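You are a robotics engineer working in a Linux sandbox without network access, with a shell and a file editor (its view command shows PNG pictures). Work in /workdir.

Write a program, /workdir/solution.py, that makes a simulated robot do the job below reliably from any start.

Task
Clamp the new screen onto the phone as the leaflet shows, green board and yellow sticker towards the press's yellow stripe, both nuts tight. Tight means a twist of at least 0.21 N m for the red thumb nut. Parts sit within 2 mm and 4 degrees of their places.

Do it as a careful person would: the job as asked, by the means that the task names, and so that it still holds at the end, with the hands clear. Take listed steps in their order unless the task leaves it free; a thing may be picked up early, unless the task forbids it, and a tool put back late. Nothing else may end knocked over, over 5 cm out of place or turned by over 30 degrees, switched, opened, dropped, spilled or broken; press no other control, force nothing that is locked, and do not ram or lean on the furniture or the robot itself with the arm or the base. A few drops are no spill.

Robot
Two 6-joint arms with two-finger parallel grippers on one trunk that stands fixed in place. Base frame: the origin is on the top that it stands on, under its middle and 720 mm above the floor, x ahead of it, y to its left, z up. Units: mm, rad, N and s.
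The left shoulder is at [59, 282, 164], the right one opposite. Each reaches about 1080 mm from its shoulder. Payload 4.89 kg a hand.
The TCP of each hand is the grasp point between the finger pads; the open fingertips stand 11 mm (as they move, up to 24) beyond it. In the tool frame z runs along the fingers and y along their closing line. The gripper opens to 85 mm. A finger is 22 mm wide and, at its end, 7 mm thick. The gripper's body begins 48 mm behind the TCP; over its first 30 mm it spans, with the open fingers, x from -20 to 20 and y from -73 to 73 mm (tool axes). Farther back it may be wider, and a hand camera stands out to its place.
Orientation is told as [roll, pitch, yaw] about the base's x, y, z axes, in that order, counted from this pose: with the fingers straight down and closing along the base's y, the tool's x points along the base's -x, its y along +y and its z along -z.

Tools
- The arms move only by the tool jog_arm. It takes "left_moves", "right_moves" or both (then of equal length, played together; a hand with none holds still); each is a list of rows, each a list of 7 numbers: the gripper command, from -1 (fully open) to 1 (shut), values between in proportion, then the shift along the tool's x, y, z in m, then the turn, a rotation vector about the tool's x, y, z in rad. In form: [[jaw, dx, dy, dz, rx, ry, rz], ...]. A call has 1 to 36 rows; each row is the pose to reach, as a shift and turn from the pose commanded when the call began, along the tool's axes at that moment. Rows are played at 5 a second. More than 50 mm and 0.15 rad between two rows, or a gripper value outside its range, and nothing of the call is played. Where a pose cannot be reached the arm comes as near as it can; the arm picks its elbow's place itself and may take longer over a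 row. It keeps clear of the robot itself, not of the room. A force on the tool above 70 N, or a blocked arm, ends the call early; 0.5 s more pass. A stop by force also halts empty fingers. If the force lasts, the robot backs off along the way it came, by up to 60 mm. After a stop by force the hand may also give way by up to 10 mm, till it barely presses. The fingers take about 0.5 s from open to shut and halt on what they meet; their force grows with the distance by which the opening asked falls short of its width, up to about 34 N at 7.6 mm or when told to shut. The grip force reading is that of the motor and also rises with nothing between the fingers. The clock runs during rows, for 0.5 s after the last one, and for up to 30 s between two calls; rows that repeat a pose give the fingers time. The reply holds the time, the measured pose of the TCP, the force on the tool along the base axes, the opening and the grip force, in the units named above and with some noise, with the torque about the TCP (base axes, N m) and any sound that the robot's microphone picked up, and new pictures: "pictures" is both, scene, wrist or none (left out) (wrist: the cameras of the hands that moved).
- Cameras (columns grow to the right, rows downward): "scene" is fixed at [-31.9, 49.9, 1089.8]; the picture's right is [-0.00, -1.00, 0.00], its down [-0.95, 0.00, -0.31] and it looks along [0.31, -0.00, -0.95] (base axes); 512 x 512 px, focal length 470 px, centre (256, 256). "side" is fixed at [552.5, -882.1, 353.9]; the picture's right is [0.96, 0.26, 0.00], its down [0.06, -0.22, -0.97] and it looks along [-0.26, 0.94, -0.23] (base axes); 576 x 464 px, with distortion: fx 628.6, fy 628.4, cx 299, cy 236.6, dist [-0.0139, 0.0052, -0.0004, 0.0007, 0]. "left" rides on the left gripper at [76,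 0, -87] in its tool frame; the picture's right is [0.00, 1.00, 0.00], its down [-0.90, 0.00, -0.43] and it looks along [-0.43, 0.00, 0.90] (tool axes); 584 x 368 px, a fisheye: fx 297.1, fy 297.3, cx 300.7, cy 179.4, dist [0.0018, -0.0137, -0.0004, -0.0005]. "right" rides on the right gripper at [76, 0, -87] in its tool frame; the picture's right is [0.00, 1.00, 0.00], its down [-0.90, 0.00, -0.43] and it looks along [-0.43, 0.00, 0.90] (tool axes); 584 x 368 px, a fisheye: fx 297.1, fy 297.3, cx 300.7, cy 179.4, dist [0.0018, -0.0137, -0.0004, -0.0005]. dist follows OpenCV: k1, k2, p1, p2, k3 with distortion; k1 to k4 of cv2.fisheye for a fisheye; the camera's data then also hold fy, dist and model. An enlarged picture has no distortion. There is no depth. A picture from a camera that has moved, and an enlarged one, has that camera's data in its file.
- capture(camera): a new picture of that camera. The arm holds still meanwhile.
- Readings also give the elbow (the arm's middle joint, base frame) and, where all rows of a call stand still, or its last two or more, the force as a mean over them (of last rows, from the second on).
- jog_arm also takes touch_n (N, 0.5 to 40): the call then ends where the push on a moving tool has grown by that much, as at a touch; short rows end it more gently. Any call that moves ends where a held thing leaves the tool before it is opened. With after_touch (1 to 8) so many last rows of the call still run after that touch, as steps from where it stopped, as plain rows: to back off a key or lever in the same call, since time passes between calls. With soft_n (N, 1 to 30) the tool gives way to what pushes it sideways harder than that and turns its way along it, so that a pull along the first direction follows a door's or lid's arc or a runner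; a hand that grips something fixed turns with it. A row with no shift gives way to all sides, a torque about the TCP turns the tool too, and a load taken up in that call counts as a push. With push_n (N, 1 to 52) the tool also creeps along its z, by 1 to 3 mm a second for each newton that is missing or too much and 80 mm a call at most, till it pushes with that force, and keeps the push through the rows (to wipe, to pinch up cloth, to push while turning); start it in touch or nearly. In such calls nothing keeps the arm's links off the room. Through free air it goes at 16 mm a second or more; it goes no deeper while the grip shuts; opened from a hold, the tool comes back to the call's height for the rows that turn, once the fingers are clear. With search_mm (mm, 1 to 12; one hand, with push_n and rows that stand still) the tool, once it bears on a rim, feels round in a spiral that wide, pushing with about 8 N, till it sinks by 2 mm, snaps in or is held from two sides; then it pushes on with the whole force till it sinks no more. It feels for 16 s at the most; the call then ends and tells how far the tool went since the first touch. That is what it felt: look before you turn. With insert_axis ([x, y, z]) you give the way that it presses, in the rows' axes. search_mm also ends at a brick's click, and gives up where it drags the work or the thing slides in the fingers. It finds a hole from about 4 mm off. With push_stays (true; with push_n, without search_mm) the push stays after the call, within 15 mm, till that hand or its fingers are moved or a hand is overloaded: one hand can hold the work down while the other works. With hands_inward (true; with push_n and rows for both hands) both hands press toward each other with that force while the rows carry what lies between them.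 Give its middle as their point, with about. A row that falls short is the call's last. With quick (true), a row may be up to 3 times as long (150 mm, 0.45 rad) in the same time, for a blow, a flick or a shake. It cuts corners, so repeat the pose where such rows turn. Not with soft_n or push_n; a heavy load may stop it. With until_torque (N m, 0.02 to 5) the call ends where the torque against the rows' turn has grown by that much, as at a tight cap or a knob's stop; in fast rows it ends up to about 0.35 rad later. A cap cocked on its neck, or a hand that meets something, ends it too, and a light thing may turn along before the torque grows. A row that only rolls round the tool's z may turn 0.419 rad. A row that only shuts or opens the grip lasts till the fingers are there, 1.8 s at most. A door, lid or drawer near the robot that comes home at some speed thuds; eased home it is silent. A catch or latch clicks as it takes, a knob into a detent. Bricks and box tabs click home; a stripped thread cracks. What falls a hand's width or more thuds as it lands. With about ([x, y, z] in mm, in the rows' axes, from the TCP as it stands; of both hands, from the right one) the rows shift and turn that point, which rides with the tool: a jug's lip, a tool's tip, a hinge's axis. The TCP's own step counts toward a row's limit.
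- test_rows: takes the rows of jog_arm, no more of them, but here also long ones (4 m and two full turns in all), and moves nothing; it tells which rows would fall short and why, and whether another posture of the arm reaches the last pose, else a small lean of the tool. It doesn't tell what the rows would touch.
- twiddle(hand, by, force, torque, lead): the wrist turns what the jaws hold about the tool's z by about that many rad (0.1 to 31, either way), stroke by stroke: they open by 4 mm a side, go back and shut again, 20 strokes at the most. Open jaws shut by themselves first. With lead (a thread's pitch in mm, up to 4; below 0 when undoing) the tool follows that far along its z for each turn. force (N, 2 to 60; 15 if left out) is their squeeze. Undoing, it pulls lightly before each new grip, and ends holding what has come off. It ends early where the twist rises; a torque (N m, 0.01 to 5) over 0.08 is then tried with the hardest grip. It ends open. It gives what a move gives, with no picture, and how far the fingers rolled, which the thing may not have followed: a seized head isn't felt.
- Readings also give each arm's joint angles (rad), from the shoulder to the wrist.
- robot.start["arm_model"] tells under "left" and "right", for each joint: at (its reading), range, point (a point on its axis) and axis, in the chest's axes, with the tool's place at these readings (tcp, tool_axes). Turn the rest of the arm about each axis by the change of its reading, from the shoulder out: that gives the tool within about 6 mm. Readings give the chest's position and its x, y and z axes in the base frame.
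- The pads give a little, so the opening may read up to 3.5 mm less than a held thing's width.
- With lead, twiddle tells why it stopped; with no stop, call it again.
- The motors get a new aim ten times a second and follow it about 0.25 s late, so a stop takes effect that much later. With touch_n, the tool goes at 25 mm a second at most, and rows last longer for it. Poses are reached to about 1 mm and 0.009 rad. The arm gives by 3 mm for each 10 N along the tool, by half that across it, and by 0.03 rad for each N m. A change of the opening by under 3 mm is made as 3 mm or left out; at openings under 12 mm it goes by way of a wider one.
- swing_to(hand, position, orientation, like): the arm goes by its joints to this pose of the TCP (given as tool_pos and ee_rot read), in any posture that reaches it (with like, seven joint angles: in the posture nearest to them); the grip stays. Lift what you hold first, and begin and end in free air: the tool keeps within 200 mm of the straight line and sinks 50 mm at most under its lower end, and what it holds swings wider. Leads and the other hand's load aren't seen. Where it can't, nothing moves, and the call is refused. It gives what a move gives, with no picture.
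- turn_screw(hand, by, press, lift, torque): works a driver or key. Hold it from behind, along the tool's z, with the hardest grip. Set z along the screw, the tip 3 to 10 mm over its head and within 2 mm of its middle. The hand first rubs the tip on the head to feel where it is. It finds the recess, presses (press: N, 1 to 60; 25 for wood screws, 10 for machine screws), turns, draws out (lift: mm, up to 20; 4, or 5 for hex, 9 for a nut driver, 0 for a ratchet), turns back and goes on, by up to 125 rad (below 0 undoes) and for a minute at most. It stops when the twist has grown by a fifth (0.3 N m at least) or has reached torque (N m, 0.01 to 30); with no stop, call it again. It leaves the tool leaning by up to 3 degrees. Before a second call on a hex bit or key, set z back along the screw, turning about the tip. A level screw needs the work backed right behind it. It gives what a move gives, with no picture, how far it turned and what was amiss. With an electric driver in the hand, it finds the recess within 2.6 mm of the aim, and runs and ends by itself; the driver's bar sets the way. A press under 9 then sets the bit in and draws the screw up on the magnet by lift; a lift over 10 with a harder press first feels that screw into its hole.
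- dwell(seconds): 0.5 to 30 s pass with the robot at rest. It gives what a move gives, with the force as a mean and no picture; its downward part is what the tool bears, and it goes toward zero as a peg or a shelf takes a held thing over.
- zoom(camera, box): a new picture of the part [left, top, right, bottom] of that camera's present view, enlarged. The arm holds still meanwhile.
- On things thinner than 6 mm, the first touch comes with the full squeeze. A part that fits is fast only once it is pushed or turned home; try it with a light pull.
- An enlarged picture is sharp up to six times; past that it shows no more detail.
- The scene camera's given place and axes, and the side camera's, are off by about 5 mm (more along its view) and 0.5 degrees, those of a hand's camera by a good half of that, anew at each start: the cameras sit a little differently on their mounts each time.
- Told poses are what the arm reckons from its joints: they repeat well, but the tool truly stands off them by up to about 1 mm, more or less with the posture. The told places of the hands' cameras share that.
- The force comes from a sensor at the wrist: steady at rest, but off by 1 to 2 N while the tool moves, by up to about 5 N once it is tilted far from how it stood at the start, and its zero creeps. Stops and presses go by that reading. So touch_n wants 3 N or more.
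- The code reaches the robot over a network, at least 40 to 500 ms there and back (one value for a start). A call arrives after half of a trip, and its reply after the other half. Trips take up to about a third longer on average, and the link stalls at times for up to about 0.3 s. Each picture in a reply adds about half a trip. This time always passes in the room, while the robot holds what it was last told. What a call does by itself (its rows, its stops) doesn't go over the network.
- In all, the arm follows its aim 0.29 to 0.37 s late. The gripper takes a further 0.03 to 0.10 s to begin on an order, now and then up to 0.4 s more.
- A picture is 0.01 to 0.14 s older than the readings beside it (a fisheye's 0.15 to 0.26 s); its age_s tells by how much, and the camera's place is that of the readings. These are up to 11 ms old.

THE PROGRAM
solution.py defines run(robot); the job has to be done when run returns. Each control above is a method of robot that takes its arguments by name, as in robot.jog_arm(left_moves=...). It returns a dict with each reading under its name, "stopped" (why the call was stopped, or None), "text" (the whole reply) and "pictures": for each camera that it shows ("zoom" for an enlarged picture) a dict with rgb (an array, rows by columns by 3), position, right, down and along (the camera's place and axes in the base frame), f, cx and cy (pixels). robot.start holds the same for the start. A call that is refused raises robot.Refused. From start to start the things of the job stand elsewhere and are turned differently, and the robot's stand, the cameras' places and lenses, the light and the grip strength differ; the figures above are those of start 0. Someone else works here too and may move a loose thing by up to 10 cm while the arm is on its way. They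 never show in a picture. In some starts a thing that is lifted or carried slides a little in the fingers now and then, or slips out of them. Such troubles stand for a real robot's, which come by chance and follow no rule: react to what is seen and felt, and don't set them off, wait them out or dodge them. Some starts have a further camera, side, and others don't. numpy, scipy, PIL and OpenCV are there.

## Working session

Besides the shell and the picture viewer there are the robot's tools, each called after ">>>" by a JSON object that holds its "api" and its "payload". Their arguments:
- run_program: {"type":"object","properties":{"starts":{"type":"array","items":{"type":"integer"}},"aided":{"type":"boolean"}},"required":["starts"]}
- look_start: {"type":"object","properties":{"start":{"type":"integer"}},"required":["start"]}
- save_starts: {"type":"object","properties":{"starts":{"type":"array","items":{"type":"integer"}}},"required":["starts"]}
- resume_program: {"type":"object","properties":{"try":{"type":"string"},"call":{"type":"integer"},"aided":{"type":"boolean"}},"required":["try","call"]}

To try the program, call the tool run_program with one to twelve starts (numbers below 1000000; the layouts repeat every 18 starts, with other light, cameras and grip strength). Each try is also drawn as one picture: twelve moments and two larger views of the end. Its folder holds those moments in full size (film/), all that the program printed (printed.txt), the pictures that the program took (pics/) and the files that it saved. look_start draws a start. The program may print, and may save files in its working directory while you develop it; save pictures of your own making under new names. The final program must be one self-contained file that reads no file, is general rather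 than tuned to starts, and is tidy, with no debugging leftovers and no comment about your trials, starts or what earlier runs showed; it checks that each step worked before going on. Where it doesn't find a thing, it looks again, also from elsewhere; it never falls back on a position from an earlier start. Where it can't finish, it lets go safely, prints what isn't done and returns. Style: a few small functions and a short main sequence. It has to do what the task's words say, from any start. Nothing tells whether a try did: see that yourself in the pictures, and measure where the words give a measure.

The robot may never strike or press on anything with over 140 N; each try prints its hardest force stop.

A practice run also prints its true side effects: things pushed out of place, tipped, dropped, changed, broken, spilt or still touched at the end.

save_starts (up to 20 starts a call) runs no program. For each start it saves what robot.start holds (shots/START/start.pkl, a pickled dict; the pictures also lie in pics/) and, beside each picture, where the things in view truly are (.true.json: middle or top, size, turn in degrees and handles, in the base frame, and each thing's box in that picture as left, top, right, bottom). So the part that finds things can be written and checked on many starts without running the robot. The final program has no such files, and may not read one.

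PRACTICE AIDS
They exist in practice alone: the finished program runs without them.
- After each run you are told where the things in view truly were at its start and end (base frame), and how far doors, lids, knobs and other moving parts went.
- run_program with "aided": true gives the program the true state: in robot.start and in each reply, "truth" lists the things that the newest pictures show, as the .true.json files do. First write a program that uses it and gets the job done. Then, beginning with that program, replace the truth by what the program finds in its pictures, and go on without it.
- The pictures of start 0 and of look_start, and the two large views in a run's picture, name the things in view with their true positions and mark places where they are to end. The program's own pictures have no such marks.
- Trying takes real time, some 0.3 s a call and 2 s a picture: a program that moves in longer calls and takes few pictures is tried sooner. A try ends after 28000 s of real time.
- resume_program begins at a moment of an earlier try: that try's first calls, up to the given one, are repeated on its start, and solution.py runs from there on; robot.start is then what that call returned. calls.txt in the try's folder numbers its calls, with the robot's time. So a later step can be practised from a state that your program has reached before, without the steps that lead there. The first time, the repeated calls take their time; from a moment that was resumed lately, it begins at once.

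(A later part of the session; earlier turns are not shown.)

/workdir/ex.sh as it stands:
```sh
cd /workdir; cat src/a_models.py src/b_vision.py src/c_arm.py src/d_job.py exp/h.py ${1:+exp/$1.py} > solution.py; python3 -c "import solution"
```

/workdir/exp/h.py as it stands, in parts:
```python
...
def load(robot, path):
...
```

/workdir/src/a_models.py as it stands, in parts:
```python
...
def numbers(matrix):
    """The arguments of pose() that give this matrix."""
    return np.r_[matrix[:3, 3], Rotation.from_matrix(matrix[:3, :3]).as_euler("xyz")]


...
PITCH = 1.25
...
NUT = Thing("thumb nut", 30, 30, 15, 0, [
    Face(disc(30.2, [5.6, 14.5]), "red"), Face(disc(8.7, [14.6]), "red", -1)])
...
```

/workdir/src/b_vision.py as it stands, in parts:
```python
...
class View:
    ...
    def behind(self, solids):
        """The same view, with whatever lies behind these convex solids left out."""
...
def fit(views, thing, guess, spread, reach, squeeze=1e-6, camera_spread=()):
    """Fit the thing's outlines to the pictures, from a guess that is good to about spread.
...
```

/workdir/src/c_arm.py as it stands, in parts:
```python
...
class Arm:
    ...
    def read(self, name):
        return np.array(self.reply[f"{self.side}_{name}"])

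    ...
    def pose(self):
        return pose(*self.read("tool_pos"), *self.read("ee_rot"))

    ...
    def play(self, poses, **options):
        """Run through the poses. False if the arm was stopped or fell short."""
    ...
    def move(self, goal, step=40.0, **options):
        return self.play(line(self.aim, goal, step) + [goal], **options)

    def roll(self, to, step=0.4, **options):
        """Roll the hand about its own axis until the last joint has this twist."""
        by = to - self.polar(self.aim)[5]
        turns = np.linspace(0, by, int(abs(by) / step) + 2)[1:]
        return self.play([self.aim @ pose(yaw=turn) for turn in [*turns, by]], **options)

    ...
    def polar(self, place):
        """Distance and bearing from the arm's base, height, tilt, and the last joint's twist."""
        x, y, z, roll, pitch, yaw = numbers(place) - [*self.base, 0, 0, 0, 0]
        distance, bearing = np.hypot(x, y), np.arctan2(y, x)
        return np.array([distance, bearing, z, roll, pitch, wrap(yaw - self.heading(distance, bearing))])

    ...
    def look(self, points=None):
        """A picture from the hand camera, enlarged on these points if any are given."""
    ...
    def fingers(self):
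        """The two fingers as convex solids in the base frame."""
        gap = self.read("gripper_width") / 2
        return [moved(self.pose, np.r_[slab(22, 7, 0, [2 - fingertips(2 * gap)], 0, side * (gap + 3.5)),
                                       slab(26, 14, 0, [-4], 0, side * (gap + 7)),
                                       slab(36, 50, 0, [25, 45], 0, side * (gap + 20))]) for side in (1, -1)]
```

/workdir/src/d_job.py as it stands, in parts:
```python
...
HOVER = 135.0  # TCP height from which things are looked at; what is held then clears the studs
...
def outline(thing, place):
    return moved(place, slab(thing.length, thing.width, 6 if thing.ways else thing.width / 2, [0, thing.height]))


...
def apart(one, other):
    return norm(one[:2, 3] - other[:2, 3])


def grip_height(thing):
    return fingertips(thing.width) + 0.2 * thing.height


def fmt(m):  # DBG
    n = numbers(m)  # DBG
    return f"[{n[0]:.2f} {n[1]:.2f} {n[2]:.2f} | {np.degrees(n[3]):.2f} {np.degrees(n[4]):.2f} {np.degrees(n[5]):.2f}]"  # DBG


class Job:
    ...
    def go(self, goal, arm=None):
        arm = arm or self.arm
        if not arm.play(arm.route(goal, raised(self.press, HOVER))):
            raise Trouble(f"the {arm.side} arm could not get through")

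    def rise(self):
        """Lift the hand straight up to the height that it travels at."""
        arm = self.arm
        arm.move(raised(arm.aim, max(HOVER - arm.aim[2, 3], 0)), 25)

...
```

>>> {"api": "resume_program", "payload": {"try": "015_start0", "call": 298}}

```text
start 0: the program ran to its end; ended at 934 s after 138 calls; force stops 0; side effects: none; picture: runs/016_start0/film.png
truly, at the start (base frame, mm): red press pad middle [136.0, 119.0, 3.0], turned 15.0 degrees; white phone body middle [415.0, 293.0, 4.0], turned -160.0 degrees; new phone screen middle [474.0, 66.0, 10.0], turned -89.0 degrees; blue press pad middle [303.0, -157.0, 3.0], turned -74.0 degrees; gold pressure bar middle [382.0, 63.0, 5.0], turned -84.0 degrees; white collar middle [388.0, -180.0, 5.0], turned 31.0 degrees; white collar middle [173.0, -42.0, 5.0], turned 117.0 degrees; red thumb nut middle [521.0, -155.0, 8.0], turned 83.0 degrees; red thumb nut middle [386.0, -127.0, 8.0], turned -69.0 degrees; small white monitor middle [505.0, -385.0, 43.0], turned -90.0 degrees; screen press leaflet middle [627.0, 135.0, 133.0], turned -91.0 degrees; monitor rest middle [505.0, -385.0, 9.0], turned -90.0 degrees; short orange spacer middle [430.0, -357.0, 10.0], turned -90.0 degrees; black thumb nut middle [423.0, -280.0, 8.0], turned -90.0 degrees; long black spacer middle [430.0, -425.0, 28.0], turned -90.0 degrees; black thumb nut middle [365.0, -280.0, 8.0], turned -90.0 degrees
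truly, at the end (base frame, mm): red press pad middle [269.0, 62.0, 19.0], turned 87.0 degrees; white phone body middle [269.0, 62.0, 26.0], turned -93.0 degrees; new phone screen middle [269.0, 62.0, 30.0], turned -93.0 degrees; blue press pad middle [269.0, 62.0, 35.0], turned -93.0 degrees; gold pressure bar middle [269.0, 62.0, 43.0], turned -92.0 degrees; white collar middle [265.0, -24.0, 52.0], turned -108.0 degrees; white collar middle [273.0, 148.0, 53.0], turned 115.0 degrees; red thumb nut middle [273.0, 148.0, 65.0], turned -95.0 degrees; red thumb nut middle [265.0, -24.0, 64.0], turned -176.0 degrees; screen press middle [269.0, 62.0, 37.0], turned -93.0 degrees; screen rest middle [474.0, 66.0, 4.0], turned -89.0 degrees; gold board clamp middle [305.0, -280.0, 4.0], turned -90.0 degrees; gold board clamp middle [250.0, -280.0, 4.0], turned -90.0 degrees; black thumb nut middle [365.0, -280.0, 8.0], turned -90.0 degrees; black thumb nut middle [423.0, -280.0, 8.0], turned -90.0 degrees; short orange spacer middle [430.0, -357.0, 10.0], turned -90.0 degrees
0 0.17 77.77] tw 2.152 [ 0.3 -1.2  1.9] [0.   0.14 0.22] 27.5 33.9 None 879.4
  step [-85.98 0.20 84.50 | 0.11 0.11 69.06] tw 1.999 [1.4 1.4 0.2] [-0.36 -0.04  0.12] 27.5 33.5 None 881.1
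  step [-86.08 0.20 84.50 | 0.29 0.00 60.46] tw 1.85 [-2.4 -2.7  0.3] [ 0.07 -0.09  0.17] 28.1 33.9 None 882.7
  step [-86.08 0.40 84.50 | 0.40 0.29 51.98] tw 1.701 [-1.6 -0.7 -1.8] [-0.08  0.07  0.44] 28.1 33.3 None 884.2
 open [-86.08 0.40 84.50 | 0.40 0.29 51.87] tw 1.699 [ 0.6  0.4 -0.1] [-0.07  0.09 -0.04] 42.1 0.0 None 886.2
  press [0.51 0.19 -0.50 | -0.03 -0.04 -0.40] 0.93
  seated [-0.33 -0.28 0.07 | 0.26 -0.66 -0.00] 0.87
 nut [85.86 0.60 57.39 | 0.00 0.00 -89.02] 0.69
 gripped [85.92 0.54 84.50 | 0.00 -0.11 133.35] tw 2.899 [0.6 0.  0.6] [-0.04  0.24 -0.08] 28.1 33.6 None 898.5
  step [85.82 0.54 84.50 | 0.00 -0.06 126.08] tw 2.772 [1.9 0.8 0.1] [-0.08 -0.03  0.62] 28.1 33.7 None 900.0
 open [85.82 0.54 84.40 | 0.00 -0.11 125.10] tw 2.755 [ 0.6  0.4 -0.2] [-0.07  0.09 -0.02] 42.1 0.0 None 901.6
  press [-0.49 0.96 0.32 | -0.02 0.01 0.04] 0.89
  seated [0.24 -0.06 0.61 | 0.08 0.64 0.00] 0.81
 nut [-85.78 -1.30 57.63 | 0.00 0.00 -89.06] 0.72
 gripped [-85.82 -0.30 84.20 | 0.17 0.17 120.66] tw 2.891 [2.2 0.3 0.2] [-0.12 -0.11 -0.08] 29.2 33.5 None 913.3
  step [-85.71 -0.90 84.30 | 0.00 0.11 112.35] tw 2.747 [ 0.1 -0.2 -0.2] [-0.16  0.05 -0.08] 28.1 34.1 None 914.9
  step [-85.72 -0.40 84.20 | 0.17 0.00 104.21] tw 2.604 [-3.  -2.4  5.6] [0.15 0.18 0.15] 27.5 33.6 None 916.4
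  step [-86.33 0.39 84.40 | 0.00 -0.52 95.56] tw 2.453 [-0.6  3.7 -4.1] [-0.17 -0.03  0.19] 28.1 33.8 None 918.1
  step [-86.53 0.19 84.20 | 0.40 -0.17 87.13] tw 2.307 [-10.4  -8.3  12.2] [-0.12  0.33  0.26] 28.1 34.0 None 919.9
  step [-86.92 -0.42 83.70 | 0.29 -0.11 78.42] tw 2.156 [-2.7 -2.7 -0.1] [-0.46  0.16  0.2 ] 28.4 33.5 None 921.6
  step [-87.42 -0.02 82.00 | 0.40 -0.11 69.71] tw 2.004 [-1.6 -2.2 -3.4] [-0.29 -0.04  0.18] 28.9 34.0 None 923.4
  step [-87.11 -1.12 82.10 | 0.11 0.29 60.94] tw 1.853 [-1.6 -4.5 -2.3] [ 0.03 -0.19  0.19] 29.2 33.0 None 925.1
  step [-86.21 -0.81 81.90 | 0.11 0.11 52.06] tw 1.696 [-1.5 -3.1 -5.8] [ 0.02 -0.08  0.24] 29.2 33.5 None 926.9
  step [-85.92 -0.30 82.10 | 0.00 0.23 43.75] tw 1.549 [-1.7 -5.4 -0.2] [-0.16  0.14  0.36] 29.7 33.4 None 928.4
 open [-86.03 0.20 81.50 | 0.29 0.23 43.93] tw 1.552 [ 0.5  0.1 -0.5] [-0.03  0.07 -0.06] 41.6 0.0 None 930.8
  press [2.95 0.25 -0.41 | -0.02 -0.02 -2.17] 0.92
  seated [-0.28 -0.21 -0.01 | 0.26 -0.65 -0.00] 0.83
```

```bash
cd /workdir; cut -c1-170 runs/016_start0/printed.txt | head -90
```

```text
 nut [-86.05 -0.34 62.28 | 0.00 0.00 -89.49] 0.9
 gripped [-86.07 -0.64 88.90 | -0.17 -0.23 120.22] tw 2.895 [ 0.5 -0.1  0.3] [ 0.01  0.06 -0.06] 28.4 33.7 None 704.5
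 rolled [-85.88 -0.34 87.80 | -0.17 0.11 148.18] tw -2.901 [ 0.6  0.7 -2.4] [-0.06 -0.02 -0.05] 28.1 33.2 None 709.8
 nut [-85.80 -0.33 61.29 | 0.00 0.00 -89.49] 0.8
 gripped [-86.28 -0.14 88.20 | 0.11 0.00 120.34] tw 2.896 [ 0.9 -0.8  0.8] [-0.02  0.06 -0.03] 30.0 34.4 None 719.0
 rolled [-86.18 -0.14 87.30 | 0.11 0.11 148.41] tw -2.897 [ 0.8  1.  -0.2] [-0.06  0.01 -0.01] 30.0 33.4 None 724.3
 nut [-85.94 -0.54 60.20 | 0.00 0.00 -89.49] 0.92
 gripped [-85.77 -0.74 88.20 | 0.00 -0.17 120.28] tw 2.895 [-0.6 -0.1  0.9] [-0.05  0.06 -0.04] 29.2 33.7 None 734.0
 rolled [-85.58 -0.34 86.90 | 0.17 0.11 148.53] tw -2.896 [ 0.6  1.8 -0.4] [-0.2  -0.08 -0.02] 29.2 33.9 None 740.5
 nut [-85.94 -0.59 59.27 | 0.00 0.00 -89.49] 0.84
 gripped [-86.07 -1.24 86.60 | -0.29 -0.11 120.39] tw 2.899 [0.2 0.5 0.1] [-0.13 -0.01 -0.03] 28.9 33.6 None 749.8
 rolled [-86.58 0.05 85.40 | -0.11 0.11 148.01] tw -2.904 [-3.4  0.8 -0.2] [-0.18 -0.12 -0.01] 28.1 33.1 None 754.9
 nut [-86.25 -0.24 58.03 | 0.00 0.00 -89.49] 0.78
 gripped [-86.07 -0.54 86.30 | 0.23 -0.23 120.34] tw 2.897 [-1.   2.1  0.7] [-0.16  0.03 -0.03] 30.0 33.6 None 763.2
 rolled [-86.89 0.65 85.80 | 0.11 0.52 -60.73] tw -0.264 [-2.6 -3.9  2.9] [-0.04  0.32  0.03] 30.0 34.0 None 766.2
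 nut [85.48 0.09 60.78 | 0.00 0.00 -89.49] 0.81
 gripped [85.23 -0.02 88.10 | 0.11 0.23 133.00] tw 2.902 [ 0.3  0.5 -0.1] [-0.06  0.07 -0.03] 27.5 33.6 None 779.0
 rolled [85.43 0.18 87.10 | -0.00 0.11 160.61] tw -2.9 [0.4 1.4 0. ] [-0.1   0.01 -0.02] 27.5 34.3 None 785.0
 nut [85.79 -0.02 59.86 | 0.00 0.00 -89.49] 0.89
 gripped [85.83 -0.32 87.80 | 0.11 0.00 132.88] tw 2.899 [0.9 0.5 0.5] [-0.09  0.   -0.02] 29.7 33.6 None 794.3
 rolled [85.83 -0.12 86.50 | 0.11 0.11 160.79] tw -2.897 [0.6 0.5 0.2] [-0.05 -0.03 -0.03] 29.7 33.6 None 799.2
 nut [85.74 0.03 58.68 | 0.00 0.00 -89.49] 0.76
 gripped [85.63 -0.22 86.20 | 0.23 0.00 132.88] tw 2.899 [0.7 0.2 1.1] [-0.11  0.01 -0.02] 29.2 34.1 None 808.5
  STOP 350 jog_arm stopped in row 15 (right hand): the torque grew by the amount asked; the commanded pose is now the measured one
 rolled [86.03 -0.22 85.00 | -0.11 0.00 173.33] tw -2.678 [-0.6  0.5  0.3] [-0.26 -0.15 -0.08] 29.2 33.5 stopped in row 15 (right hand): the torque grew by the amount ask
 nut [85.82 -0.17 57.17 | 0.00 0.00 -89.49] 0.78
 gripped [86.03 -0.52 84.80 | -0.11 -0.11 133.40] tw 2.908 [ 1.2 -0.7  0.6] [-0.19 -0.12  0.01] 28.9 33.6 None 822.6
 rolled [85.63 0.08 84.80 | 0.40 0.23 142.51] tw 3.067 [ 1.8 -0.9  2.4] [-0.09  0.01 -0.05] 28.4 33.6 None 823.5
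  press [-0.55 0.62 -0.03 | -0.02 -0.00 -0.18] 0.84
  seated [0.03 -0.06 0.70 | -0.05 0.44 -0.00] 0.9
saved near at call 361
 nut [86.44 -0.21 57.66 | 0.00 0.00 -89.31] 0.73
 gripped [86.69 -0.76 85.00 | -0.00 -0.11 133.46] tw 2.906 [0.  0.3 0.5] [-0.06  0.04 -0.02] 29.7 33.5 None 835.6
  step [86.59 -0.77 85.00 | 0.00 -0.11 124.47] tw 2.749 [0.4 0.4 0.4] [-0.07  0.03  0.05] 29.7 34.5 None 837.4
  step [86.49 -0.87 84.90 | 0.00 -0.11 116.16] tw 2.605 [1.1 0.1 0.7] [-0.09  0.1   0.04] 29.7 34.0 None 838.9
  step [86.39 -0.87 84.90 | 0.11 0.11 107.22] tw 2.449 [ 3.5 -0.8  1.2] [-0.03  0.08  0.03] 29.7 33.7 None 840.6
  step [86.28 -0.67 84.90 | 0.11 0.29 98.57] tw 2.297 [3.5 0.7 0. ] [-0.02  0.02  0.03] 29.7 33.8 None 842.2
  step [86.18 -0.67 84.90 | 0.11 0.29 90.31] tw 2.153 [0.9 1.1 0.8] [-0.35  0.12  0.01] 29.7 33.5 None 843.7
  step [85.99 -0.77 84.60 | 0.11 0.11 81.66] tw 2.003 [0.9 1.1 0.5] [-0.36  0.14  0.  ] 29.7 33.6 None 845.5
  step [85.89 -0.77 84.60 | 0.00 0.00 73.01] tw 1.852 [0.8 1.3 0.2] [-0.34  0.12 -0.01] 29.7 34.3 None 847.2
  step [85.79 -0.78 84.50 | 0.11 -0.11 64.30] tw 1.7 [0.5 0.9 0.2] [-0.29  0.12  0.  ] 29.7 34.3 None 848.9
  step [85.78 -0.68 84.50 | 0.11 0.17 55.59] tw 1.548 [0.5 0.3 0.4] [-0.26  0.12 -0.02] 29.7 33.6 None 850.5
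  step [85.68 -0.68 84.50 | 0.17 0.11 47.17] tw 1.401 [ 0.4 -2.9  0. ] [-0.12  0.11  0.02] 29.7 33.8 None 852.0
  step [85.58 -0.58 84.50 | 0.00 0.11 38.69] tw 1.253 [ 0.2 -3.9  1.2] [-0.04  0.    0.06] 29.7 33.3 None 853.8
  step [85.58 -0.48 84.40 | -0.11 0.06 30.09] tw 1.103 [ 0.7 -2.9  0.7] [-0.31  0.09  0.08] 29.7 33.5 None 855.5
  step [86.18 -0.27 84.50 | -0.11 -0.11 22.19] tw 0.964 [1.1 0.6 0.1] [-0.09  0.15  0.49] 29.7 33.8 None 857.2
 open [86.18 -0.27 84.40 | -0.11 -0.11 21.21] tw 0.947 [0.3 0.4 0.2] [-0.06  0.07 -0.03] 42.4 0.0 None 858.8
  press [0.05 -0.47 -0.03 | -0.03 -0.01 0.11] 0.97
  seated [-0.31 -0.26 0.78 | 0.05 0.32 0.00] 0.81
 nut [-85.61 -0.36 57.47 | 0.00 0.00 -89.42] 0.74
 gripped [-85.78 -0.10 84.50 | 0.00 -0.06 120.46] tw 2.897 [ 0.7 -0.5  0. ] [ 0.14  0.25 -0.12] 29.7 33.7 None 871.1
  step [-85.78 -0.10 84.60 | -0.06 -0.11 112.38] tw 2.756 [ 0.6  1.  -0.1] [-0.11  0.04  0.08] 28.9 33.7 None 872.6
  step [-85.88 -0.20 84.60 | -0.11 0.00 103.56] tw 2.602 [0.5 0.3 0.2] [-0.11 -0.05  0.14] 28.1 33.7 None 874.4
  step [-85.88 -0.20 84.60 | -0.11 0.00 95.19] tw 2.456 [0.4 0.4 0.1] [-0.17  0.01  0.24] 28.1 34.2 None 876.1
  step [-85.98 -0.20 84.50 | -0.11 0.00 86.19] tw 2.299 [0.4 0.  0.3] [0.02 0.01 0.16] 27.5 33.4 None 877.8
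  step [-85.98 -0.20 84.50 | 0.00 0.17 77.77] tw 2.152 [ 0.3 -1.2  1.9] [0.   0.14 0.22] 27.5 33.9 None 879.4
  step [-85.98 0.20 84.50 | 0.11 0.11 69.06] tw 1.999 [1.4 1.4 0.2] [-0.36 -0.04  0.12] 27.5 33.5 None 881.1
  step [-86.08 0.20 84.50 | 0.29 0.00 60.46] tw 1.85 [-2.4 -2.7  0.3] [ 0.07 -0.09  0.17] 28.1 33.9 None 882.7
  step [-86.08 0.40 84.50 | 0.40 0.29 51.98] tw 1.701 [-1.6 -0.7 -1.8] [-0.08  0.07  0.44] 28.1 33.3 None 884.2
 open [-86.08 0.40 84.50 | 0.40 0.29 51.87] tw 1.699 [ 0.6  0.4 -0.1] [-0.07  0.09 -0.04] 42.1 0.0 None 886.2
  press [0.51 0.19 -0.50 | -0.03 -0.04 -0.40] 0.93
  seated [-0.33 -0.28 0.07 | 0.26 -0.66 -0.00] 0.87
 nut [85.86 0.60 57.39 | 0.00 0.00 -89.02] 0.69
 gripped [85.92 0.54 84.50 | 0.00 -0.11 133.35] tw 2.899 [0.6 0.  0.6] [-0.04  0.24 -0.08] 28.1 33.6 None 898.5
  step [85.82 0.54 84.50 | 0.00 -0.06 126.08] tw 2.772 [1.9 0.8 0.1] [-0.08 -0.03  0.62] 28.1 33.7 None 900.0
 open [85.82 0.54 84.40 | 0.00 -0.11 125.10] tw 2.755 [ 0.6  0.4 -0.2] [-0.07  0.09 -0.02] 42.1 0.0 None 901.6
  press [-0.49 0.96 0.32 | -0.02 0.01 0.04] 0.89
  seated [0.24 -0.06 0.61 | 0.08 0.64 0.00] 0.81
 nut [-85.78 -1.30 57.63 | 0.00 0.00 -89.06] 0.72
 gripped [-85.82 -0.30 84.20 | 0.17 0.17 120.66] tw 2.891 [2.2 0.3 0.2] [-0.12 -0.11 -0.08] 29.2 33.5 None 913.3
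  step [-85.71 -0.90 84.30 | 0.00 0.11 112.35] tw 2.747 [ 0.1 -0.2 -0.2] [-0.16  0.05 -0.08] 28.1 34.1 None 914.9
  step [-85.72 -0.40 84.20 | 0.17 0.00 104.21] tw 2.604 [-3.  -2.4  5.6] [0.15 0.18 0.15] 27.5 33.6 None 916.4
  step [-86.33 0.39 84.40 | 0.00 -0.52 95.56] tw 2.453 [-0.6  3.7 -4.1] [-0.17 -0.03  0.19] 28.1 33.8 None 918.1
  step [-86.53 0.19 84.20 | 0.40 -0.17 87.13] tw 2.307 [-10.4  -8.3  12.2] [-0.12  0.33  0.26] 28.1 34.0 None 919.9
  step [-86.92 -0.42 83.70 | 0.29 -0.11 78.42] tw 2.156 [-2.7 -2.7 -0.1] [-0.46  0.16  0.2 ] 28.4 33.5 None 921.6
  step [-87.42 -0.02 82.00 | 0.40 -0.11 69.71] tw 2.004 [-1.6 -2.2 -3.4] [-0.29 -0.04  0.18] 28.9 34.0 None 923.4
  step [-87.11 -1.12 82.10 | 0.11 0.29 60.94] tw 1.853 [-1.6 -4.5 -2.3] [ 0.03 -0.19  0.19] 29.2 33.0 None 925.1
  step [-86.21 -0.81 81.90 | 0.11 0.11 52.06] tw 1.696 [-1.5 -3.1 -5.8] [ 0.02 -0.08  0.24] 29.2 33.5 None 926.9
  step [-85.92 -0.30 82.10 | 0.00 0.23 43.75] tw 1.549 [-1.7 -5.4 -0.2] [-0.16  0.14  0.36] 29.7 33.4 None 928.4
 open [-86.03 0.20 81.50 | 0.29 0.23 43.93] tw 1.552 [ 0.5  0.1 -0.5] [-0.03  0.07 -0.06] 41.6 0.0 None 930.8
  press [2.95 0.25 -0.41 | -0.02 -0.02 -2.17] 0.92
  seated [-0.28 -0.21 -0.01 | 0.26 -0.65 -0.00] 0.83
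```

```bash
cd /workdir && cat > exp/e5.py <<'EOF'

def run(robot):
    job = load(robot, "/workdir/runs/016_start0/state_near.pkl")
    arm = job.arm
    def truth():
        t = arm.reply.get("truth") or []
        out = []
        for e in (t if isinstance(t, list) else t.get("things", t)):
            if "red thumb" in e["name"] or e["name"] == "screen press" or "bar" in e["name"]:
                out.append((e["name"][:9], e.get("middle", e.get("top"))[1:], e.get("turn", e.get("turned"))))
        return sorted(out)
    def rep(name):
        print(name, "tw", round(np.degrees(arm.polar(arm.pose)[5]), 1), "z", arm.pose[2, 3], arm.read("contact_force"), arm.read("torque"), arm.read("gripper_width"), arm.read("grip_force"), truth())
    def grip(place, twist):
        arm.roll(twist)
        view = arm.look(outline(NUT, place)).behind(arm.fingers())
        seen, support, _ = fit([view], NUT, place, (1, 1, 1, 0.003, 0.003, 0.01), 2)
        place = pose(*seen[:3, 3])
        print(" nut", fmt(inv(job.press) @ place), round(support, 2))
        arm.move(place @ pose(z=grip_height(NUT), yaw=numbers(arm.aim)[5]), pictures="wrist")
        rep(" open")
        arm.opening = 0
        arm.play([arm.aim] * 4, pictures="wrist")
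        rep(" gripped")
        return place
    places = {x: job.press @ pose(x, 0, 57.3) for x in (86, -86)}
    first = True
    for x in (86, -86):
        place = places[x]
        job.go(pose(*place[:2, 3], HOVER, yaw=numbers(arm.aim)[5]))
        arm.move(pose(*place[:2, 3], place[2, 3] + grip_height(NUT), yaw=numbers(arm.aim)[5]), 15)
        places[x] = grip(place, 2.9)
        if first: print(arm.reply["truth"]); first = False
        high = 0
        for k in range(1, 40):
            step = 0.2 if high == 0 else 0.06
            arm.reply = robot.jog_arm(right_moves=[[1, 0, 0, 0, 0, 0, step / 2]] + [[1, 0, 0, 0, 0, 0, step]] * 3, pictures="wrist")
            rep("  step")
            high += abs(arm.read("torque")[2]) > 0.1 or high > 0
            if high > 14: break
        arm.aim = arm.pose
        arm.opening = 42
        arm.play([arm.aim] * 4, pictures="wrist")
        rep(" open")
        job.rise()
EOF
bash ex.sh e5; python3 -c "
import json;print(json.load(open('shots/0/pics/000_scene.true.json')))" | cut -c1-700
```

```text
{'time_s': 0.0, 'things': [{'name': 'red press pad', 'centre': [136.0, 119.0, 3.0], 'size': [128.0, 58.0, 6.0], 'yaw': 15.0, 'tilt': 0, 'foot_top_z': [0.0, 6.0], 'box': [211, 303, 249, 363]}, {'name': 'white phone body', 'centre': [415.0, 293.0, 4.0], 'size': [128.0, 58.0, 8.0], 'yaw': -160.0, 'tilt': 0, 'foot_top_z': [0.0, 8.0], 'box': [141, 195, 177, 248]}, {'name': 'new phone screen', 'centre': [474.0, 66.0, 10.0], 'size': [128.0, 58.0, 4.0], 'yaw': -89.0, 'tilt': 0, 'foot_top_z': [8.0, 12.0], 'box': [224, 185, 276, 208]}, {'name': 'blue press pad', 'centre': [303.0, -157.0, 3.0], 'size': [128.0, 58.0, 6.0], 'yaw': -74.0, 'tilt': 0, 'foot_top_z': [0.0, 6.0], 'box': [315, 242, 373, 278]}, 
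```

```bash
cd /workdir && python3 - <<'EOF'
p='/workdir/exp/e5.py'; s=open(p).read()
s=s.replace('e.get("middle", e.get("top"))[1:], e.get("turn", e.get("turned")))','e["centre"][1], e["yaw"])').replace('if "red thumb" in e["name"] or e["name"] == "screen press" or "bar" in e["name"]:','if "red thumb" in e["name"] or e["name"] == "screen press":')
s=s.replace('if first: print(arm.reply["truth"]); first = False','')
open(p,'w').write(s)
EOF
bash ex.sh e5
```

```text
(no output)
```

>>> {"api": "resume_program", "payload": {"try": "016_start0", "call": 361, "aided": true}}

```text
start 0: the program ran to its end; ended at 914 s after 54 calls; force stops 0; side effects: none; picture: runs/017_start0/film.png
truly, at the start (base frame, mm): red press pad middle [136.0, 119.0, 3.0], turned 15.0 degrees; white phone body middle [415.0, 293.0, 4.0], turned -160.0 degrees; new phone screen middle [474.0, 66.0, 10.0], turned -89.0 degrees; blue press pad middle [303.0, -157.0, 3.0], turned -74.0 degrees; gold pressure bar middle [382.0, 63.0, 5.0], turned -84.0 degrees; white collar middle [388.0, -180.0, 5.0], turned 31.0 degrees; white collar middle [173.0, -42.0, 5.0], turned 117.0 degrees; red thumb nut middle [521.0, -155.0, 8.0], turned 83.0 degrees; red thumb nut middle [386.0, -127.0, 8.0], turned -69.0 degrees; small white monitor middle [505.0, -385.0, 43.0], turned -90.0 degrees; screen press leaflet middle [627.0, 135.0, 133.0], turned -91.0 degrees; monitor rest middle [505.0, -385.0, 9.0], turned -90.0 degrees; short orange spacer middle [430.0, -357.0, 10.0], turned -90.0 degrees; black thumb nut middle [423.0, -280.0, 8.0], turned -90.0 degrees; long black spacer middle [430.0, -425.0, 28.0], turned -90.0 degrees; black thumb nut middle [365.0,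 -280.0, 8.0], turned -90.0 degrees
truly, at the end (base frame, mm): red press pad middle [270.0, 60.0, 19.0], turned 88.0 degrees; white phone body middle [271.0, 60.0, 26.0], turned -92.0 degrees; blue press pad middle [271.0, 61.0, 35.0], turned -92.0 degrees; gold pressure bar middle [270.0, 61.0, 43.0], turned -92.0 degrees; white collar middle [267.0, -25.0, 52.0], turned -107.0 degrees; white collar middle [273.0, 146.0, 53.0], turned 116.0 degrees; red thumb nut middle [274.0, 146.0, 65.0], turned -110.0 degrees; red thumb nut middle [267.0, -26.0, 64.0], turned -170.0 degrees; screen press middle [270.0, 60.0, 37.0], turned -92.0 degrees; screen rest middle [474.0, 66.0, 4.0], turned -89.0 degrees; gold board clamp middle [250.0, -280.0, 4.0], turned -90.0 degrees; gold board clamp middle [305.0, -280.0, 4.0], turned -90.0 degrees; black thumb nut middle [365.0, -280.0, 8.0], turned -90.0 degrees; black thumb nut middle [423.0, -280.0, 8.0], turned -90.0 degrees; screen press leaflet middle [627.0, 135.0, 133.0], turned -91.0 degrees; short orange spacer middle [430.0, -357.0, 10.0], turned -90.0 degrees
z 84.5 [-1.4  1.6  0.2] [0.14 0.06 0.33] 27.5 33.3 [('red thumb', -26.0, -138.0), ('red thumb', 146.0, 149.0), ('screen pr', 60.0, -91.0)]
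  step tw 151.5 z 84.5 [-1.3  3.6  0. ] [-0.21  0.03  0.37] 28.1 33.1 [('red thumb', -27.0, -141.0), ('red thumb', 145.0, 149.0), ('screen pr', 59.0, -91.0)]
  step tw 148.4 z 84.5 [-1.9  3.6  0.3] [-0.25 -0.04  0.33] 28.1 33.5 [('red thumb', -27.0, -144.0), ('red thumb', 145.0, 149.0), ('screen pr', 59.0, -91.0)]
  step tw 144.8 z 84.3 [-5.9 -1.5  6.3] [-0.12  0.41  0.15] 28.1 33.5 [('red thumb', -27.0, -147.0), ('red thumb', 145.0, 149.0), ('screen pr', 59.0, -91.0)]
  step tw 141.4 z 84.3 [-1.3  4.  -1.9] [-0.3   0.    0.19] 28.1 34.1 [('red thumb', -27.0, -150.0), ('red thumb', 145.0, 148.0), ('screen pr', 59.0, -91.0)]
  step tw 138.0 z 84.2 [-1.3  4.  -3. ] [0.02 0.17 0.37] 28.1 33.4 [('red thumb', -27.0, -153.0), ('red thumb', 145.0, 148.0), ('screen pr', 59.0, -91.0)]
  step tw 134.6 z 84.1 [-1.1 -0.4 -3. ] [-0.07 -0.04  0.17] 28.1 34.0 [('red thumb', -27.0, -157.0), ('red thumb', 145.0, 149.0), ('screen pr', 59.0, -91.0)]
  step tw 131.1 z 83.6 [-9.6 -9.  16.4] [-0.14  0.34  0.24] 28.1 33.7 [('red thumb', -27.0, -160.0), ('red thumb', 145.0, 151.0), ('screen pr', 59.0, -91.0)]
  step tw 127.9 z 83.6 [-2.6 -4.   0.1] [-0.09  0.3   0.25] 28.4 33.5 [('red thumb', -27.0, -163.0), ('red thumb', 145.0, 152.0), ('screen pr', 59.0, -91.0)]
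  step tw 124.3 z 83.6 [-1.2 -2.5 -3.6] [-0.22  0.1   0.18] 28.4 33.9 [('red thumb', -27.0, -166.0), ('red thumb', 145.0, 153.0), ('screen pr', 59.0, -91.0)]
  step tw 120.8 z 83.5 [-0.9 -3.  -1.6] [-0.09  0.01  0.17] 28.4 33.5 [('red thumb', -27.0, -169.0), ('red thumb', 145.0, 156.0), ('screen pr', 59.0, -91.0)]
  step tw 117.3 z 83.4 [-3.8 -5.2 -0.1] [-0.54  0.14  0.17] 28.4 33.7 [('red thumb', -26.0, -172.0), ('red thumb', 146.0, 161.0), ('screen pr', 60.0, -92.0)]
  step tw 114.0 z 82.1 [-0.8 -2.3 -3.1] [-0.1   0.08  0.19] 28.4 33.9 [('red thumb', -26.0, -174.0), ('red thumb', 146.0, 171.0), ('screen pr', 60.0, -92.0)]
  step tw 110.6 z 81.9 [-2.3 -4.   0.1] [0.06 0.19 0.32] 28.4 33.8 [('red thumb', -26.0, -178.0), ('red thumb', 146.0, -170.0), ('screen pr', 60.0, -92.0)]
  step tw 107.0 z 81.9 [-3.8 -5.9 -0.4] [-0.35  0.07  0.27] 28.1 33.7 [('red thumb', -26.0, 176.0), ('red thumb', 146.0, -139.0), ('screen pr', 60.0, -92.0)]
 open tw 106.8 z 81.8 [0.7 0.6 0.2] [-0.1   0.11 -0.06] 42.1 0.1 [('red thumb', -26.0, -170.0), ('red thumb', 146.0, -110.0), ('screen pr', 60.0, -92.0)]
```

```bash
cd /workdir && sed -e "s/'red thumb', //g; s/'screen pr', //" runs/017_start0/printed.txt | cut -c1-170
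```

```text
 nut [86.10 -0.18 57.42 | 0.00 0.00 -89.31] 0.73
 open tw 166.5 z 84.5 [0.3 0.4 0.5] [-0.07  0.05 -0.03] 42.4 0.1 [(-26.0, -133.0), (146.0, -102.0), (60.0, -91.0)]
 gripped tw 166.5 z 84.7 [0.4 0.  0.7] [ 0.01  0.14 -0.03] 29.7 33.8 [(-26.0, -133.0), (146.0, -102.0), (60.0, -91.0)]
  step tw 155.0 z 84.7 [0.3 0.5 0.7] [-0.25 -0.07  0.04] 29.7 33.9 [(-26.0, -133.0), (146.0, -113.0), (60.0, -91.0)]
  step tw 143.4 z 84.6 [1.2 0.1 0.3] [-0.11  0.1   0.  ] 29.7 34.0 [(-26.0, -133.0), (146.0, -125.0), (60.0, -91.0)]
  step tw 132.1 z 84.6 [0.7 1.7 0. ] [-0.12 -0.06  0.07] 29.7 33.5 [(-26.0, -133.0), (146.0, -136.0), (60.0, -91.0)]
  step tw 120.7 z 84.5 [0.5 0.5 0.4] [-0.08  0.07  0.01] 29.7 33.6 [(-26.0, -133.0), (146.0, -148.0), (60.0, -91.0)]
  step tw 109.1 z 84.5 [0.5 0.8 0.3] [-0.1   0.07  0.04] 29.7 33.5 [(-26.0, -133.0), (146.0, -159.0), (60.0, -91.0)]
  step tw 97.7 z 84.5 [0.9 1.  0.3] [-0.1   0.08  0.04] 29.7 33.8 [(-26.0, -133.0), (146.0, -171.0), (60.0, -91.0)]
  step tw 86.1 z 84.4 [0.7 0.5 0.5] [-0.05  0.09  0.06] 29.7 34.0 [(-26.0, -133.0), (146.0, 178.0), (60.0, -91.0)]
  step tw 74.8 z 84.4 [0.3 0.7 0.2] [-0.14  0.14 -0.01] 29.7 33.8 [(-26.0, -129.0), (146.0, 166.0), (60.0, -91.0)]
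  step tw 63.4 z 84.4 [-0.3  0.4  0.9] [-0.03  0.02  0.11] 29.7 33.5 [(-26.0, -129.0), (146.0, 155.0), (60.0, -91.0)]
  step tw 59.9 z 84.4 [1.6 0.5 0.2] [-0.04  0.06  0.08] 29.7 33.6 [(-26.0, -129.0), (146.0, 151.0), (60.0, -91.0)]
  step tw 57.2 z 84.3 [1.  0.2 0.3] [-0.06  0.11  0.44] 29.7 34.0 [(-26.0, -129.0), (146.0, 149.0), (60.0, -91.0)]
  step tw 53.4 z 84.3 [ 0.6 -0.2  0.6] [-0.04  0.03  0.37] 29.7 33.7 [(-26.0, -129.0), (146.0, 149.0), (60.0, -91.0)]
  step tw 50.1 z 84.3 [0.3 0.2 1.3] [-0.15 -0.02  0.32] 30.0 33.9 [(-26.0, -129.0), (146.0, 149.0), (60.0, -91.0)]
  step tw 46.6 z 84.3 [0.3 0.7 0.7] [-0.05  0.04  0.26] 30.0 33.7 [(-26.0, -129.0), (146.0, 149.0), (60.0, -91.0)]
  step tw 43.0 z 84.3 [0.7 0.5 0.4] [-0.07  0.11  0.19] 30.0 34.0 [(-26.0, -129.0), (146.0, 149.0), (60.0, -91.0)]
  step tw 39.5 z 84.3 [ 0.3 -0.4  0.9] [-0.11  0.06  0.12] 29.7 33.8 [(-26.0, -129.0), (146.0, 149.0), (60.0, -91.0)]
  step tw 36.0 z 84.3 [0.6 0.1 1.7] [-0.16  0.03  0.05] 29.2 33.7 [(-26.0, -129.0), (146.0, 149.0), (60.0, -91.0)]
  step tw 32.4 z 84.3 [0.2 0.5 0.3] [-0.09  0.02  0.  ] 28.9 34.1 [(-26.0, -129.0), (146.0, 149.0), (60.0, -91.0)]
  step tw 28.9 z 84.3 [0.6 0.3 1. ] [-0.15  0.08 -0.12] 28.4 34.1 [(-26.0, -129.0), (146.0, 149.0), (60.0, -91.0)]
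  step tw 26.0 z 84.4 [ 0.5 -0.7  1.9] [-0.15  0.06  0.29] 28.1 33.8 [(-26.0, -129.0), (146.0, 149.0), (60.0, -91.0)]
  step tw 23.3 z 84.4 [ 0.2  1.  -0.2] [-0.07 -0.01  0.7 ] 28.1 33.9 [(-26.0, -129.0), (146.0, 149.0), (60.0, -91.0)]
  step tw 19.8 z 84.3 [ 0.9 -0.2  0.8] [-0.11  0.07  0.61] 28.4 33.6 [(-26.0, -129.0), (146.0, 149.0), (60.0, -91.0)]
  step tw 15.9 z 84.3 [1.1 0.1 0.5] [-0.07  0.08  0.52] 29.2 34.0 [(-26.0, -129.0), (146.0, 149.0), (60.0, -91.0)]
 open tw 14.9 z 84.2 [ 0.2  0.7 -0.2] [-0.12  0.04 -0.04] 42.1 0.0 [(-26.0, -129.0), (146.0, 149.0), (60.0, -91.0)]
 nut [-85.78 -1.06 57.14 | 0.00 0.00 -89.31] 0.74
 open tw 166.0 z 84.4 [0.8 0.3 0.2] [-0.07  0.12 -0.04] 42.1 0.1 [(-26.0, -129.0), (146.0, 149.0), (60.0, -91.0)]
 gripped tw 165.9 z 84.6 [ 0.7 -0.5  1.7] [-0.23  0.09 -0.02] 28.1 33.8 [(-26.0, -129.0), (146.0, 149.0), (60.0, -91.0)]
  step tw 155.1 z 84.5 [-1.4  1.6  0.2] [0.14 0.06 0.33] 27.5 33.3 [(-26.0, -138.0), (146.0, 149.0), (60.0, -91.0)]
  step tw 151.5 z 84.5 [-1.3  3.6  0. ] [-0.21  0.03  0.37] 28.1 33.1 [(-27.0, -141.0), (145.0, 149.0), (59.0, -91.0)]
  step tw 148.4 z 84.5 [-1.9  3.6  0.3] [-0.25 -0.04  0.33] 28.1 33.5 [(-27.0, -144.0), (145.0, 149.0), (59.0, -91.0)]
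  step tw 144.8 z 84.3 [-5.9 -1.5  6.3] [-0.12  0.41  0.15] 28.1 33.5 [(-27.0, -147.0), (145.0, 149.0), (59.0, -91.0)]
  step tw 141.4 z 84.3 [-1.3  4.  -1.9] [-0.3   0.    0.19] 28.1 34.1 [(-27.0, -150.0), (145.0, 148.0), (59.0, -91.0)]
  step tw 138.0 z 84.2 [-1.3  4.  -3. ] [0.02 0.17 0.37] 28.1 33.4 [(-27.0, -153.0), (145.0, 148.0), (59.0, -91.0)]
  step tw 134.6 z 84.1 [-1.1 -0.4 -3. ] [-0.07 -0.04  0.17] 28.1 34.0 [(-27.0, -157.0), (145.0, 149.0), (59.0, -91.0)]
  step tw 131.1 z 83.6 [-9.6 -9.  16.4] [-0.14  0.34  0.24] 28.1 33.7 [(-27.0, -160.0), (145.0, 151.0), (59.0, -91.0)]
  step tw 127.9 z 83.6 [-2.6 -4.   0.1] [-0.09  0.3   0.25] 28.4 33.5 [(-27.0, -163.0), (145.0, 152.0), (59.0, -91.0)]
  step tw 124.3 z 83.6 [-1.2 -2.5 -3.6] [-0.22  0.1   0.18] 28.4 33.9 [(-27.0, -166.0), (145.0, 153.0), (59.0, -91.0)]
  step tw 120.8 z 83.5 [-0.9 -3.  -1.6] [-0.09  0.01  0.17] 28.4 33.5 [(-27.0, -169.0), (145.0, 156.0), (59.0, -91.0)]
  step tw 117.3 z 83.4 [-3.8 -5.2 -0.1] [-0.54  0.14  0.17] 28.4 33.7 [(-26.0, -172.0), (146.0, 161.0), (60.0, -92.0)]
  step tw 114.0 z 82.1 [-0.8 -2.3 -3.1] [-0.1   0.08  0.19] 28.4 33.9 [(-26.0, -174.0), (146.0, 171.0), (60.0, -92.0)]
  step tw 110.6 z 81.9 [-2.3 -4.   0.1] [0.06 0.19 0.32] 28.4 33.8 [(-26.0, -178.0), (146.0, -170.0), (60.0, -92.0)]
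  step tw 107.0 z 81.9 [-3.8 -5.9 -0.4] [-0.35  0.07  0.27] 28.1 33.7 [(-26.0, 176.0), (146.0, -139.0), (60.0, -92.0)]
 open tw 106.8 z 81.8 [0.7 0.6 0.2] [-0.1   0.11 -0.06] 42.1 0.1 [(-26.0, -170.0), (146.0, -110.0), (60.0, -92.0)]
```

```bash
cd /workdir && python3 -c "
import json
for t in json.load(open('shots/0/pics/000_scene.true.json'))['things']: print(t)" | cut -c1-230
cat > exp/nutlib.py <<'EOF'

class Lab:
    def __init__(self, robot, path):
        self.job = load(robot, path); self.arm = self.job.arm; self.robot = self.job.robot
        self.places = {x: self.job.press @ pose(x, 0, 57.3) for x in (86, -86)}
    def truth(self, reply=None):
        t = (reply or self.robot.capture(camera=self.arm.side)).get("truth") or []
        out = []
        for e in (t if isinstance(t, list) else t.get("things", t)):
            if "red thumb" in e["name"] or e["name"] == "screen press":
                out.append((e["centre"][1], e["yaw"]))
        return [y for _, y in sorted(out)]
    def rep(self, name, own=False):
        arm = self.arm
        print(name, "tw", round(np.degrees(arm.polar(arm.pose)[5]), 1), "z", arm.pose[2, 3], arm.read("contact_force"), arm.read("torque"), arm.read("gripper_width"), arm.read("grip_force"), self.truth(arm.reply if own else None), arm.reply["time"])
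    def onto(self, x, twist=2.9):
        arm, job, place = self.arm, self.job, self.places[x]
        arm.opening = 42
        if apart(place, arm.aim) > 10:
            job.rise()
            job.go(pose(*place[:2, 3], HOVER, yaw=numbers(arm.aim)[5]))
            arm.move(pose(*place[:2, 3], place[2, 3] + grip_height(NUT), yaw=numbers(arm.aim)[5]), 15)
        arm.roll(twist)
        view = arm.look(outline(NUT, place)).behind(arm.fingers())
        seen, support, _ = fit([view], NUT, place, (1, 1, 1, 0.003, 0.003, 0.01), 2)
        self.places[x] = place = pose(*seen[:3, 3])
        print("nut", fmt(inv(job.press) @ place), round(support, 2))
        arm.move(place @ pose(z=grip_height(NUT), yaw=numbers(arm.aim)[5]))
    def twiddle(self, by, torque):
        arm = self.arm
        arm.reply = self.robot.twiddle(hand=arm.side, by=by, torque=torque, lead=PITCH * np.sign(by))
        arm.aim = arm.pose
        self.rep(f"twiddle {by} {torque}")
        print("    ", arm.reply["text"].split("chest axes")[1].split("\n")[1:])
    def steps(self, step, n, stop=9):
        arm = self.arm
        for k in range(n):
            arm.reply = self.robot.jog_arm(**{arm.side + "_moves": [[1, 0, 0, 0, 0, 0, step / 2]] + [[1, 0, 0, 0, 0, 0, step]] * 3}, pictures="wrist")
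            self.rep("  step", True)
            if arm.read("torque")[2] > stop: break
        arm.aim = arm.pose
EOF
cat > exp/e6.py <<'EOF'

def run(robot):
    lab = Lab(robot, "/workdir/runs/016_start0/state_near.pkl")
    for x in (86, -86, 86, -86):
        lab.onto(x, 0)
        lab.rep("before")
        lab.twiddle(6, 0.3)
    lab.job.rise()
    for k in range(3):
        lab.robot.dwell(seconds=5); lab.rep("rest")
EOF
cat > ex.sh <<'EOF'
cd /workdir; cat src/a_models.py src/b_vision.py src/c_arm.py src/d_job.py exp/h.py $(for e in "$@"; do echo exp/$e.py; done) > solution.py; python3 -c "import solution"
EOF
bash ex.sh nutlib e6
```

```text
{'name': 'red press pad', 'centre': [136.0, 119.0, 3.0], 'size': [128.0, 58.0, 6.0], 'yaw': 15.0, 'tilt': 0, 'foot_top_z': [0.0, 6.0], 'box': [211, 303, 249, 363]}
{'name': 'white phone body', 'centre': [415.0, 293.0, 4.0], 'size': [128.0, 58.0, 8.0], 'yaw': -160.0, 'tilt': 0, 'foot_top_z': [0.0, 8.0], 'box': [141, 195, 177, 248]}
{'name': 'new phone screen', 'centre': [474.0, 66.0, 10.0], 'size': [128.0, 58.0, 4.0], 'yaw': -89.0, 'tilt': 0, 'foot_top_z': [8.0, 12.0], 'box': [224, 185, 276, 208]}
{'name': 'blue press pad', 'centre': [303.0, -157.0, 3.0], 'size': [128.0, 58.0, 6.0], 'yaw': -74.0, 'tilt': 0, 'foot_top_z': [0.0, 6.0], 'box': [315, 242, 373, 278]}
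{'name': 'gold pressure bar', 'centre': [382.0, 63.0, 5.0], 'size': [202.0, 50.0, 10.0], 'yaw': -84.0, 'tilt': 0, 'foot_top_z': [0.0, 10.0], 'box': [210, 216, 294, 247]}
{'name': 'white collar', 'centre': [388.0, -180.0, 5.0], 'size': [22.0, 22.0, 9.0], 'yaw': 31.0, 'tilt': 0, 'foot_top_z': [0.0, 9.0], 'box': [346, 222, 355, 231]}
{'name': 'white collar', 'centre': [173.0, -42.0, 5.0], 'size': [22.0, 22.0, 9.0], 'yaw': 117.0, 'tilt': 0, 'foot_top_z': [0.0, 9.0], 'box': [294, 310, 304, 320]}
{'name': 'red thumb nut', 'centre': [521.0, -155.0, 8.0], 'size': [30.0, 30.0, 15.0], 'yaw': 83.0, 'tilt': 0, 'foot_top_z': [0.0, 15.0], 'box': [331, 171, 343, 183]}
{'name': 'red thumb nut', 'centre': [386.0, -127.0, 8.0], 'size': [30.0, 30.0, 15.0], 'yaw': -69.0, 'tilt': 0, 'foot_top_z': [0.0, 15.0], 'box': [323, 220, 336, 233]}
{'name': 'small white monitor', 'centre': [505.0, -385.0, 43.0], 'size': [110.0, 14.0, 78.0], 'yaw': -90.0, 'tilt': 0, 'foot_top_z': [4.0, 82.0], 'box': [406, 164, 462, 184]}
{'name': 'screen press leaflet', 'centre': [627.0, 135.0, 133.0], 'size': [420.0, 193.0, 265.0], 'yaw': -91.0, 'tilt': 0, 'foot_top_z': [0.0, 265.0], 'box': [117, 55, 312, 178]}
{'name': 'monitor rest', 'centre': [505.0, -385.0, 9.0], 'size': [80.0, 44.0, 18.0], 'yaw': -90.0, 'tilt': 0, 'foot_top_z': [0.0, 18.0], 'box': [412, 182, 445, 190]}
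{'name': 'short orange spacer', 'centre': [430.0, -357.0, 10.0], 'size': [30.0, 30.0, 20.0], 'yaw': -90.0, 'tilt': 0, 'foot_top_z': [0.0, 20.0], 'box': [413, 201, 429, 215]}
{'name': 'black thumb nut', 'centre': [423.0, -280.0, 8.0], 'size': [26.0, 26.0, 15.0], 'yaw': -90.0, 'tilt': 0, 'foot_top_z': [0.0, 15.0], 'box': [385, 206, 396, 217]}
{'name': 'long black spacer', 'centre': [430.0, -425.0, 28.0], 'size': [30.0, 30.0, 55.0], 'yaw': -90.0, 'tilt': 0, 'foot_top_z': [0.0, 55.0], 'box': [441, 194, 463, 215]}
{'name': 'black thumb nut', 'centre': [365.0, -280.0, 8.0], 'size': [26.0, 26.0, 15.0], 'yaw': -90.0, 'tilt': 0, 'foot_top_z': [0.0, 15.0], 'box': [387, 228, 399, 239]}
```

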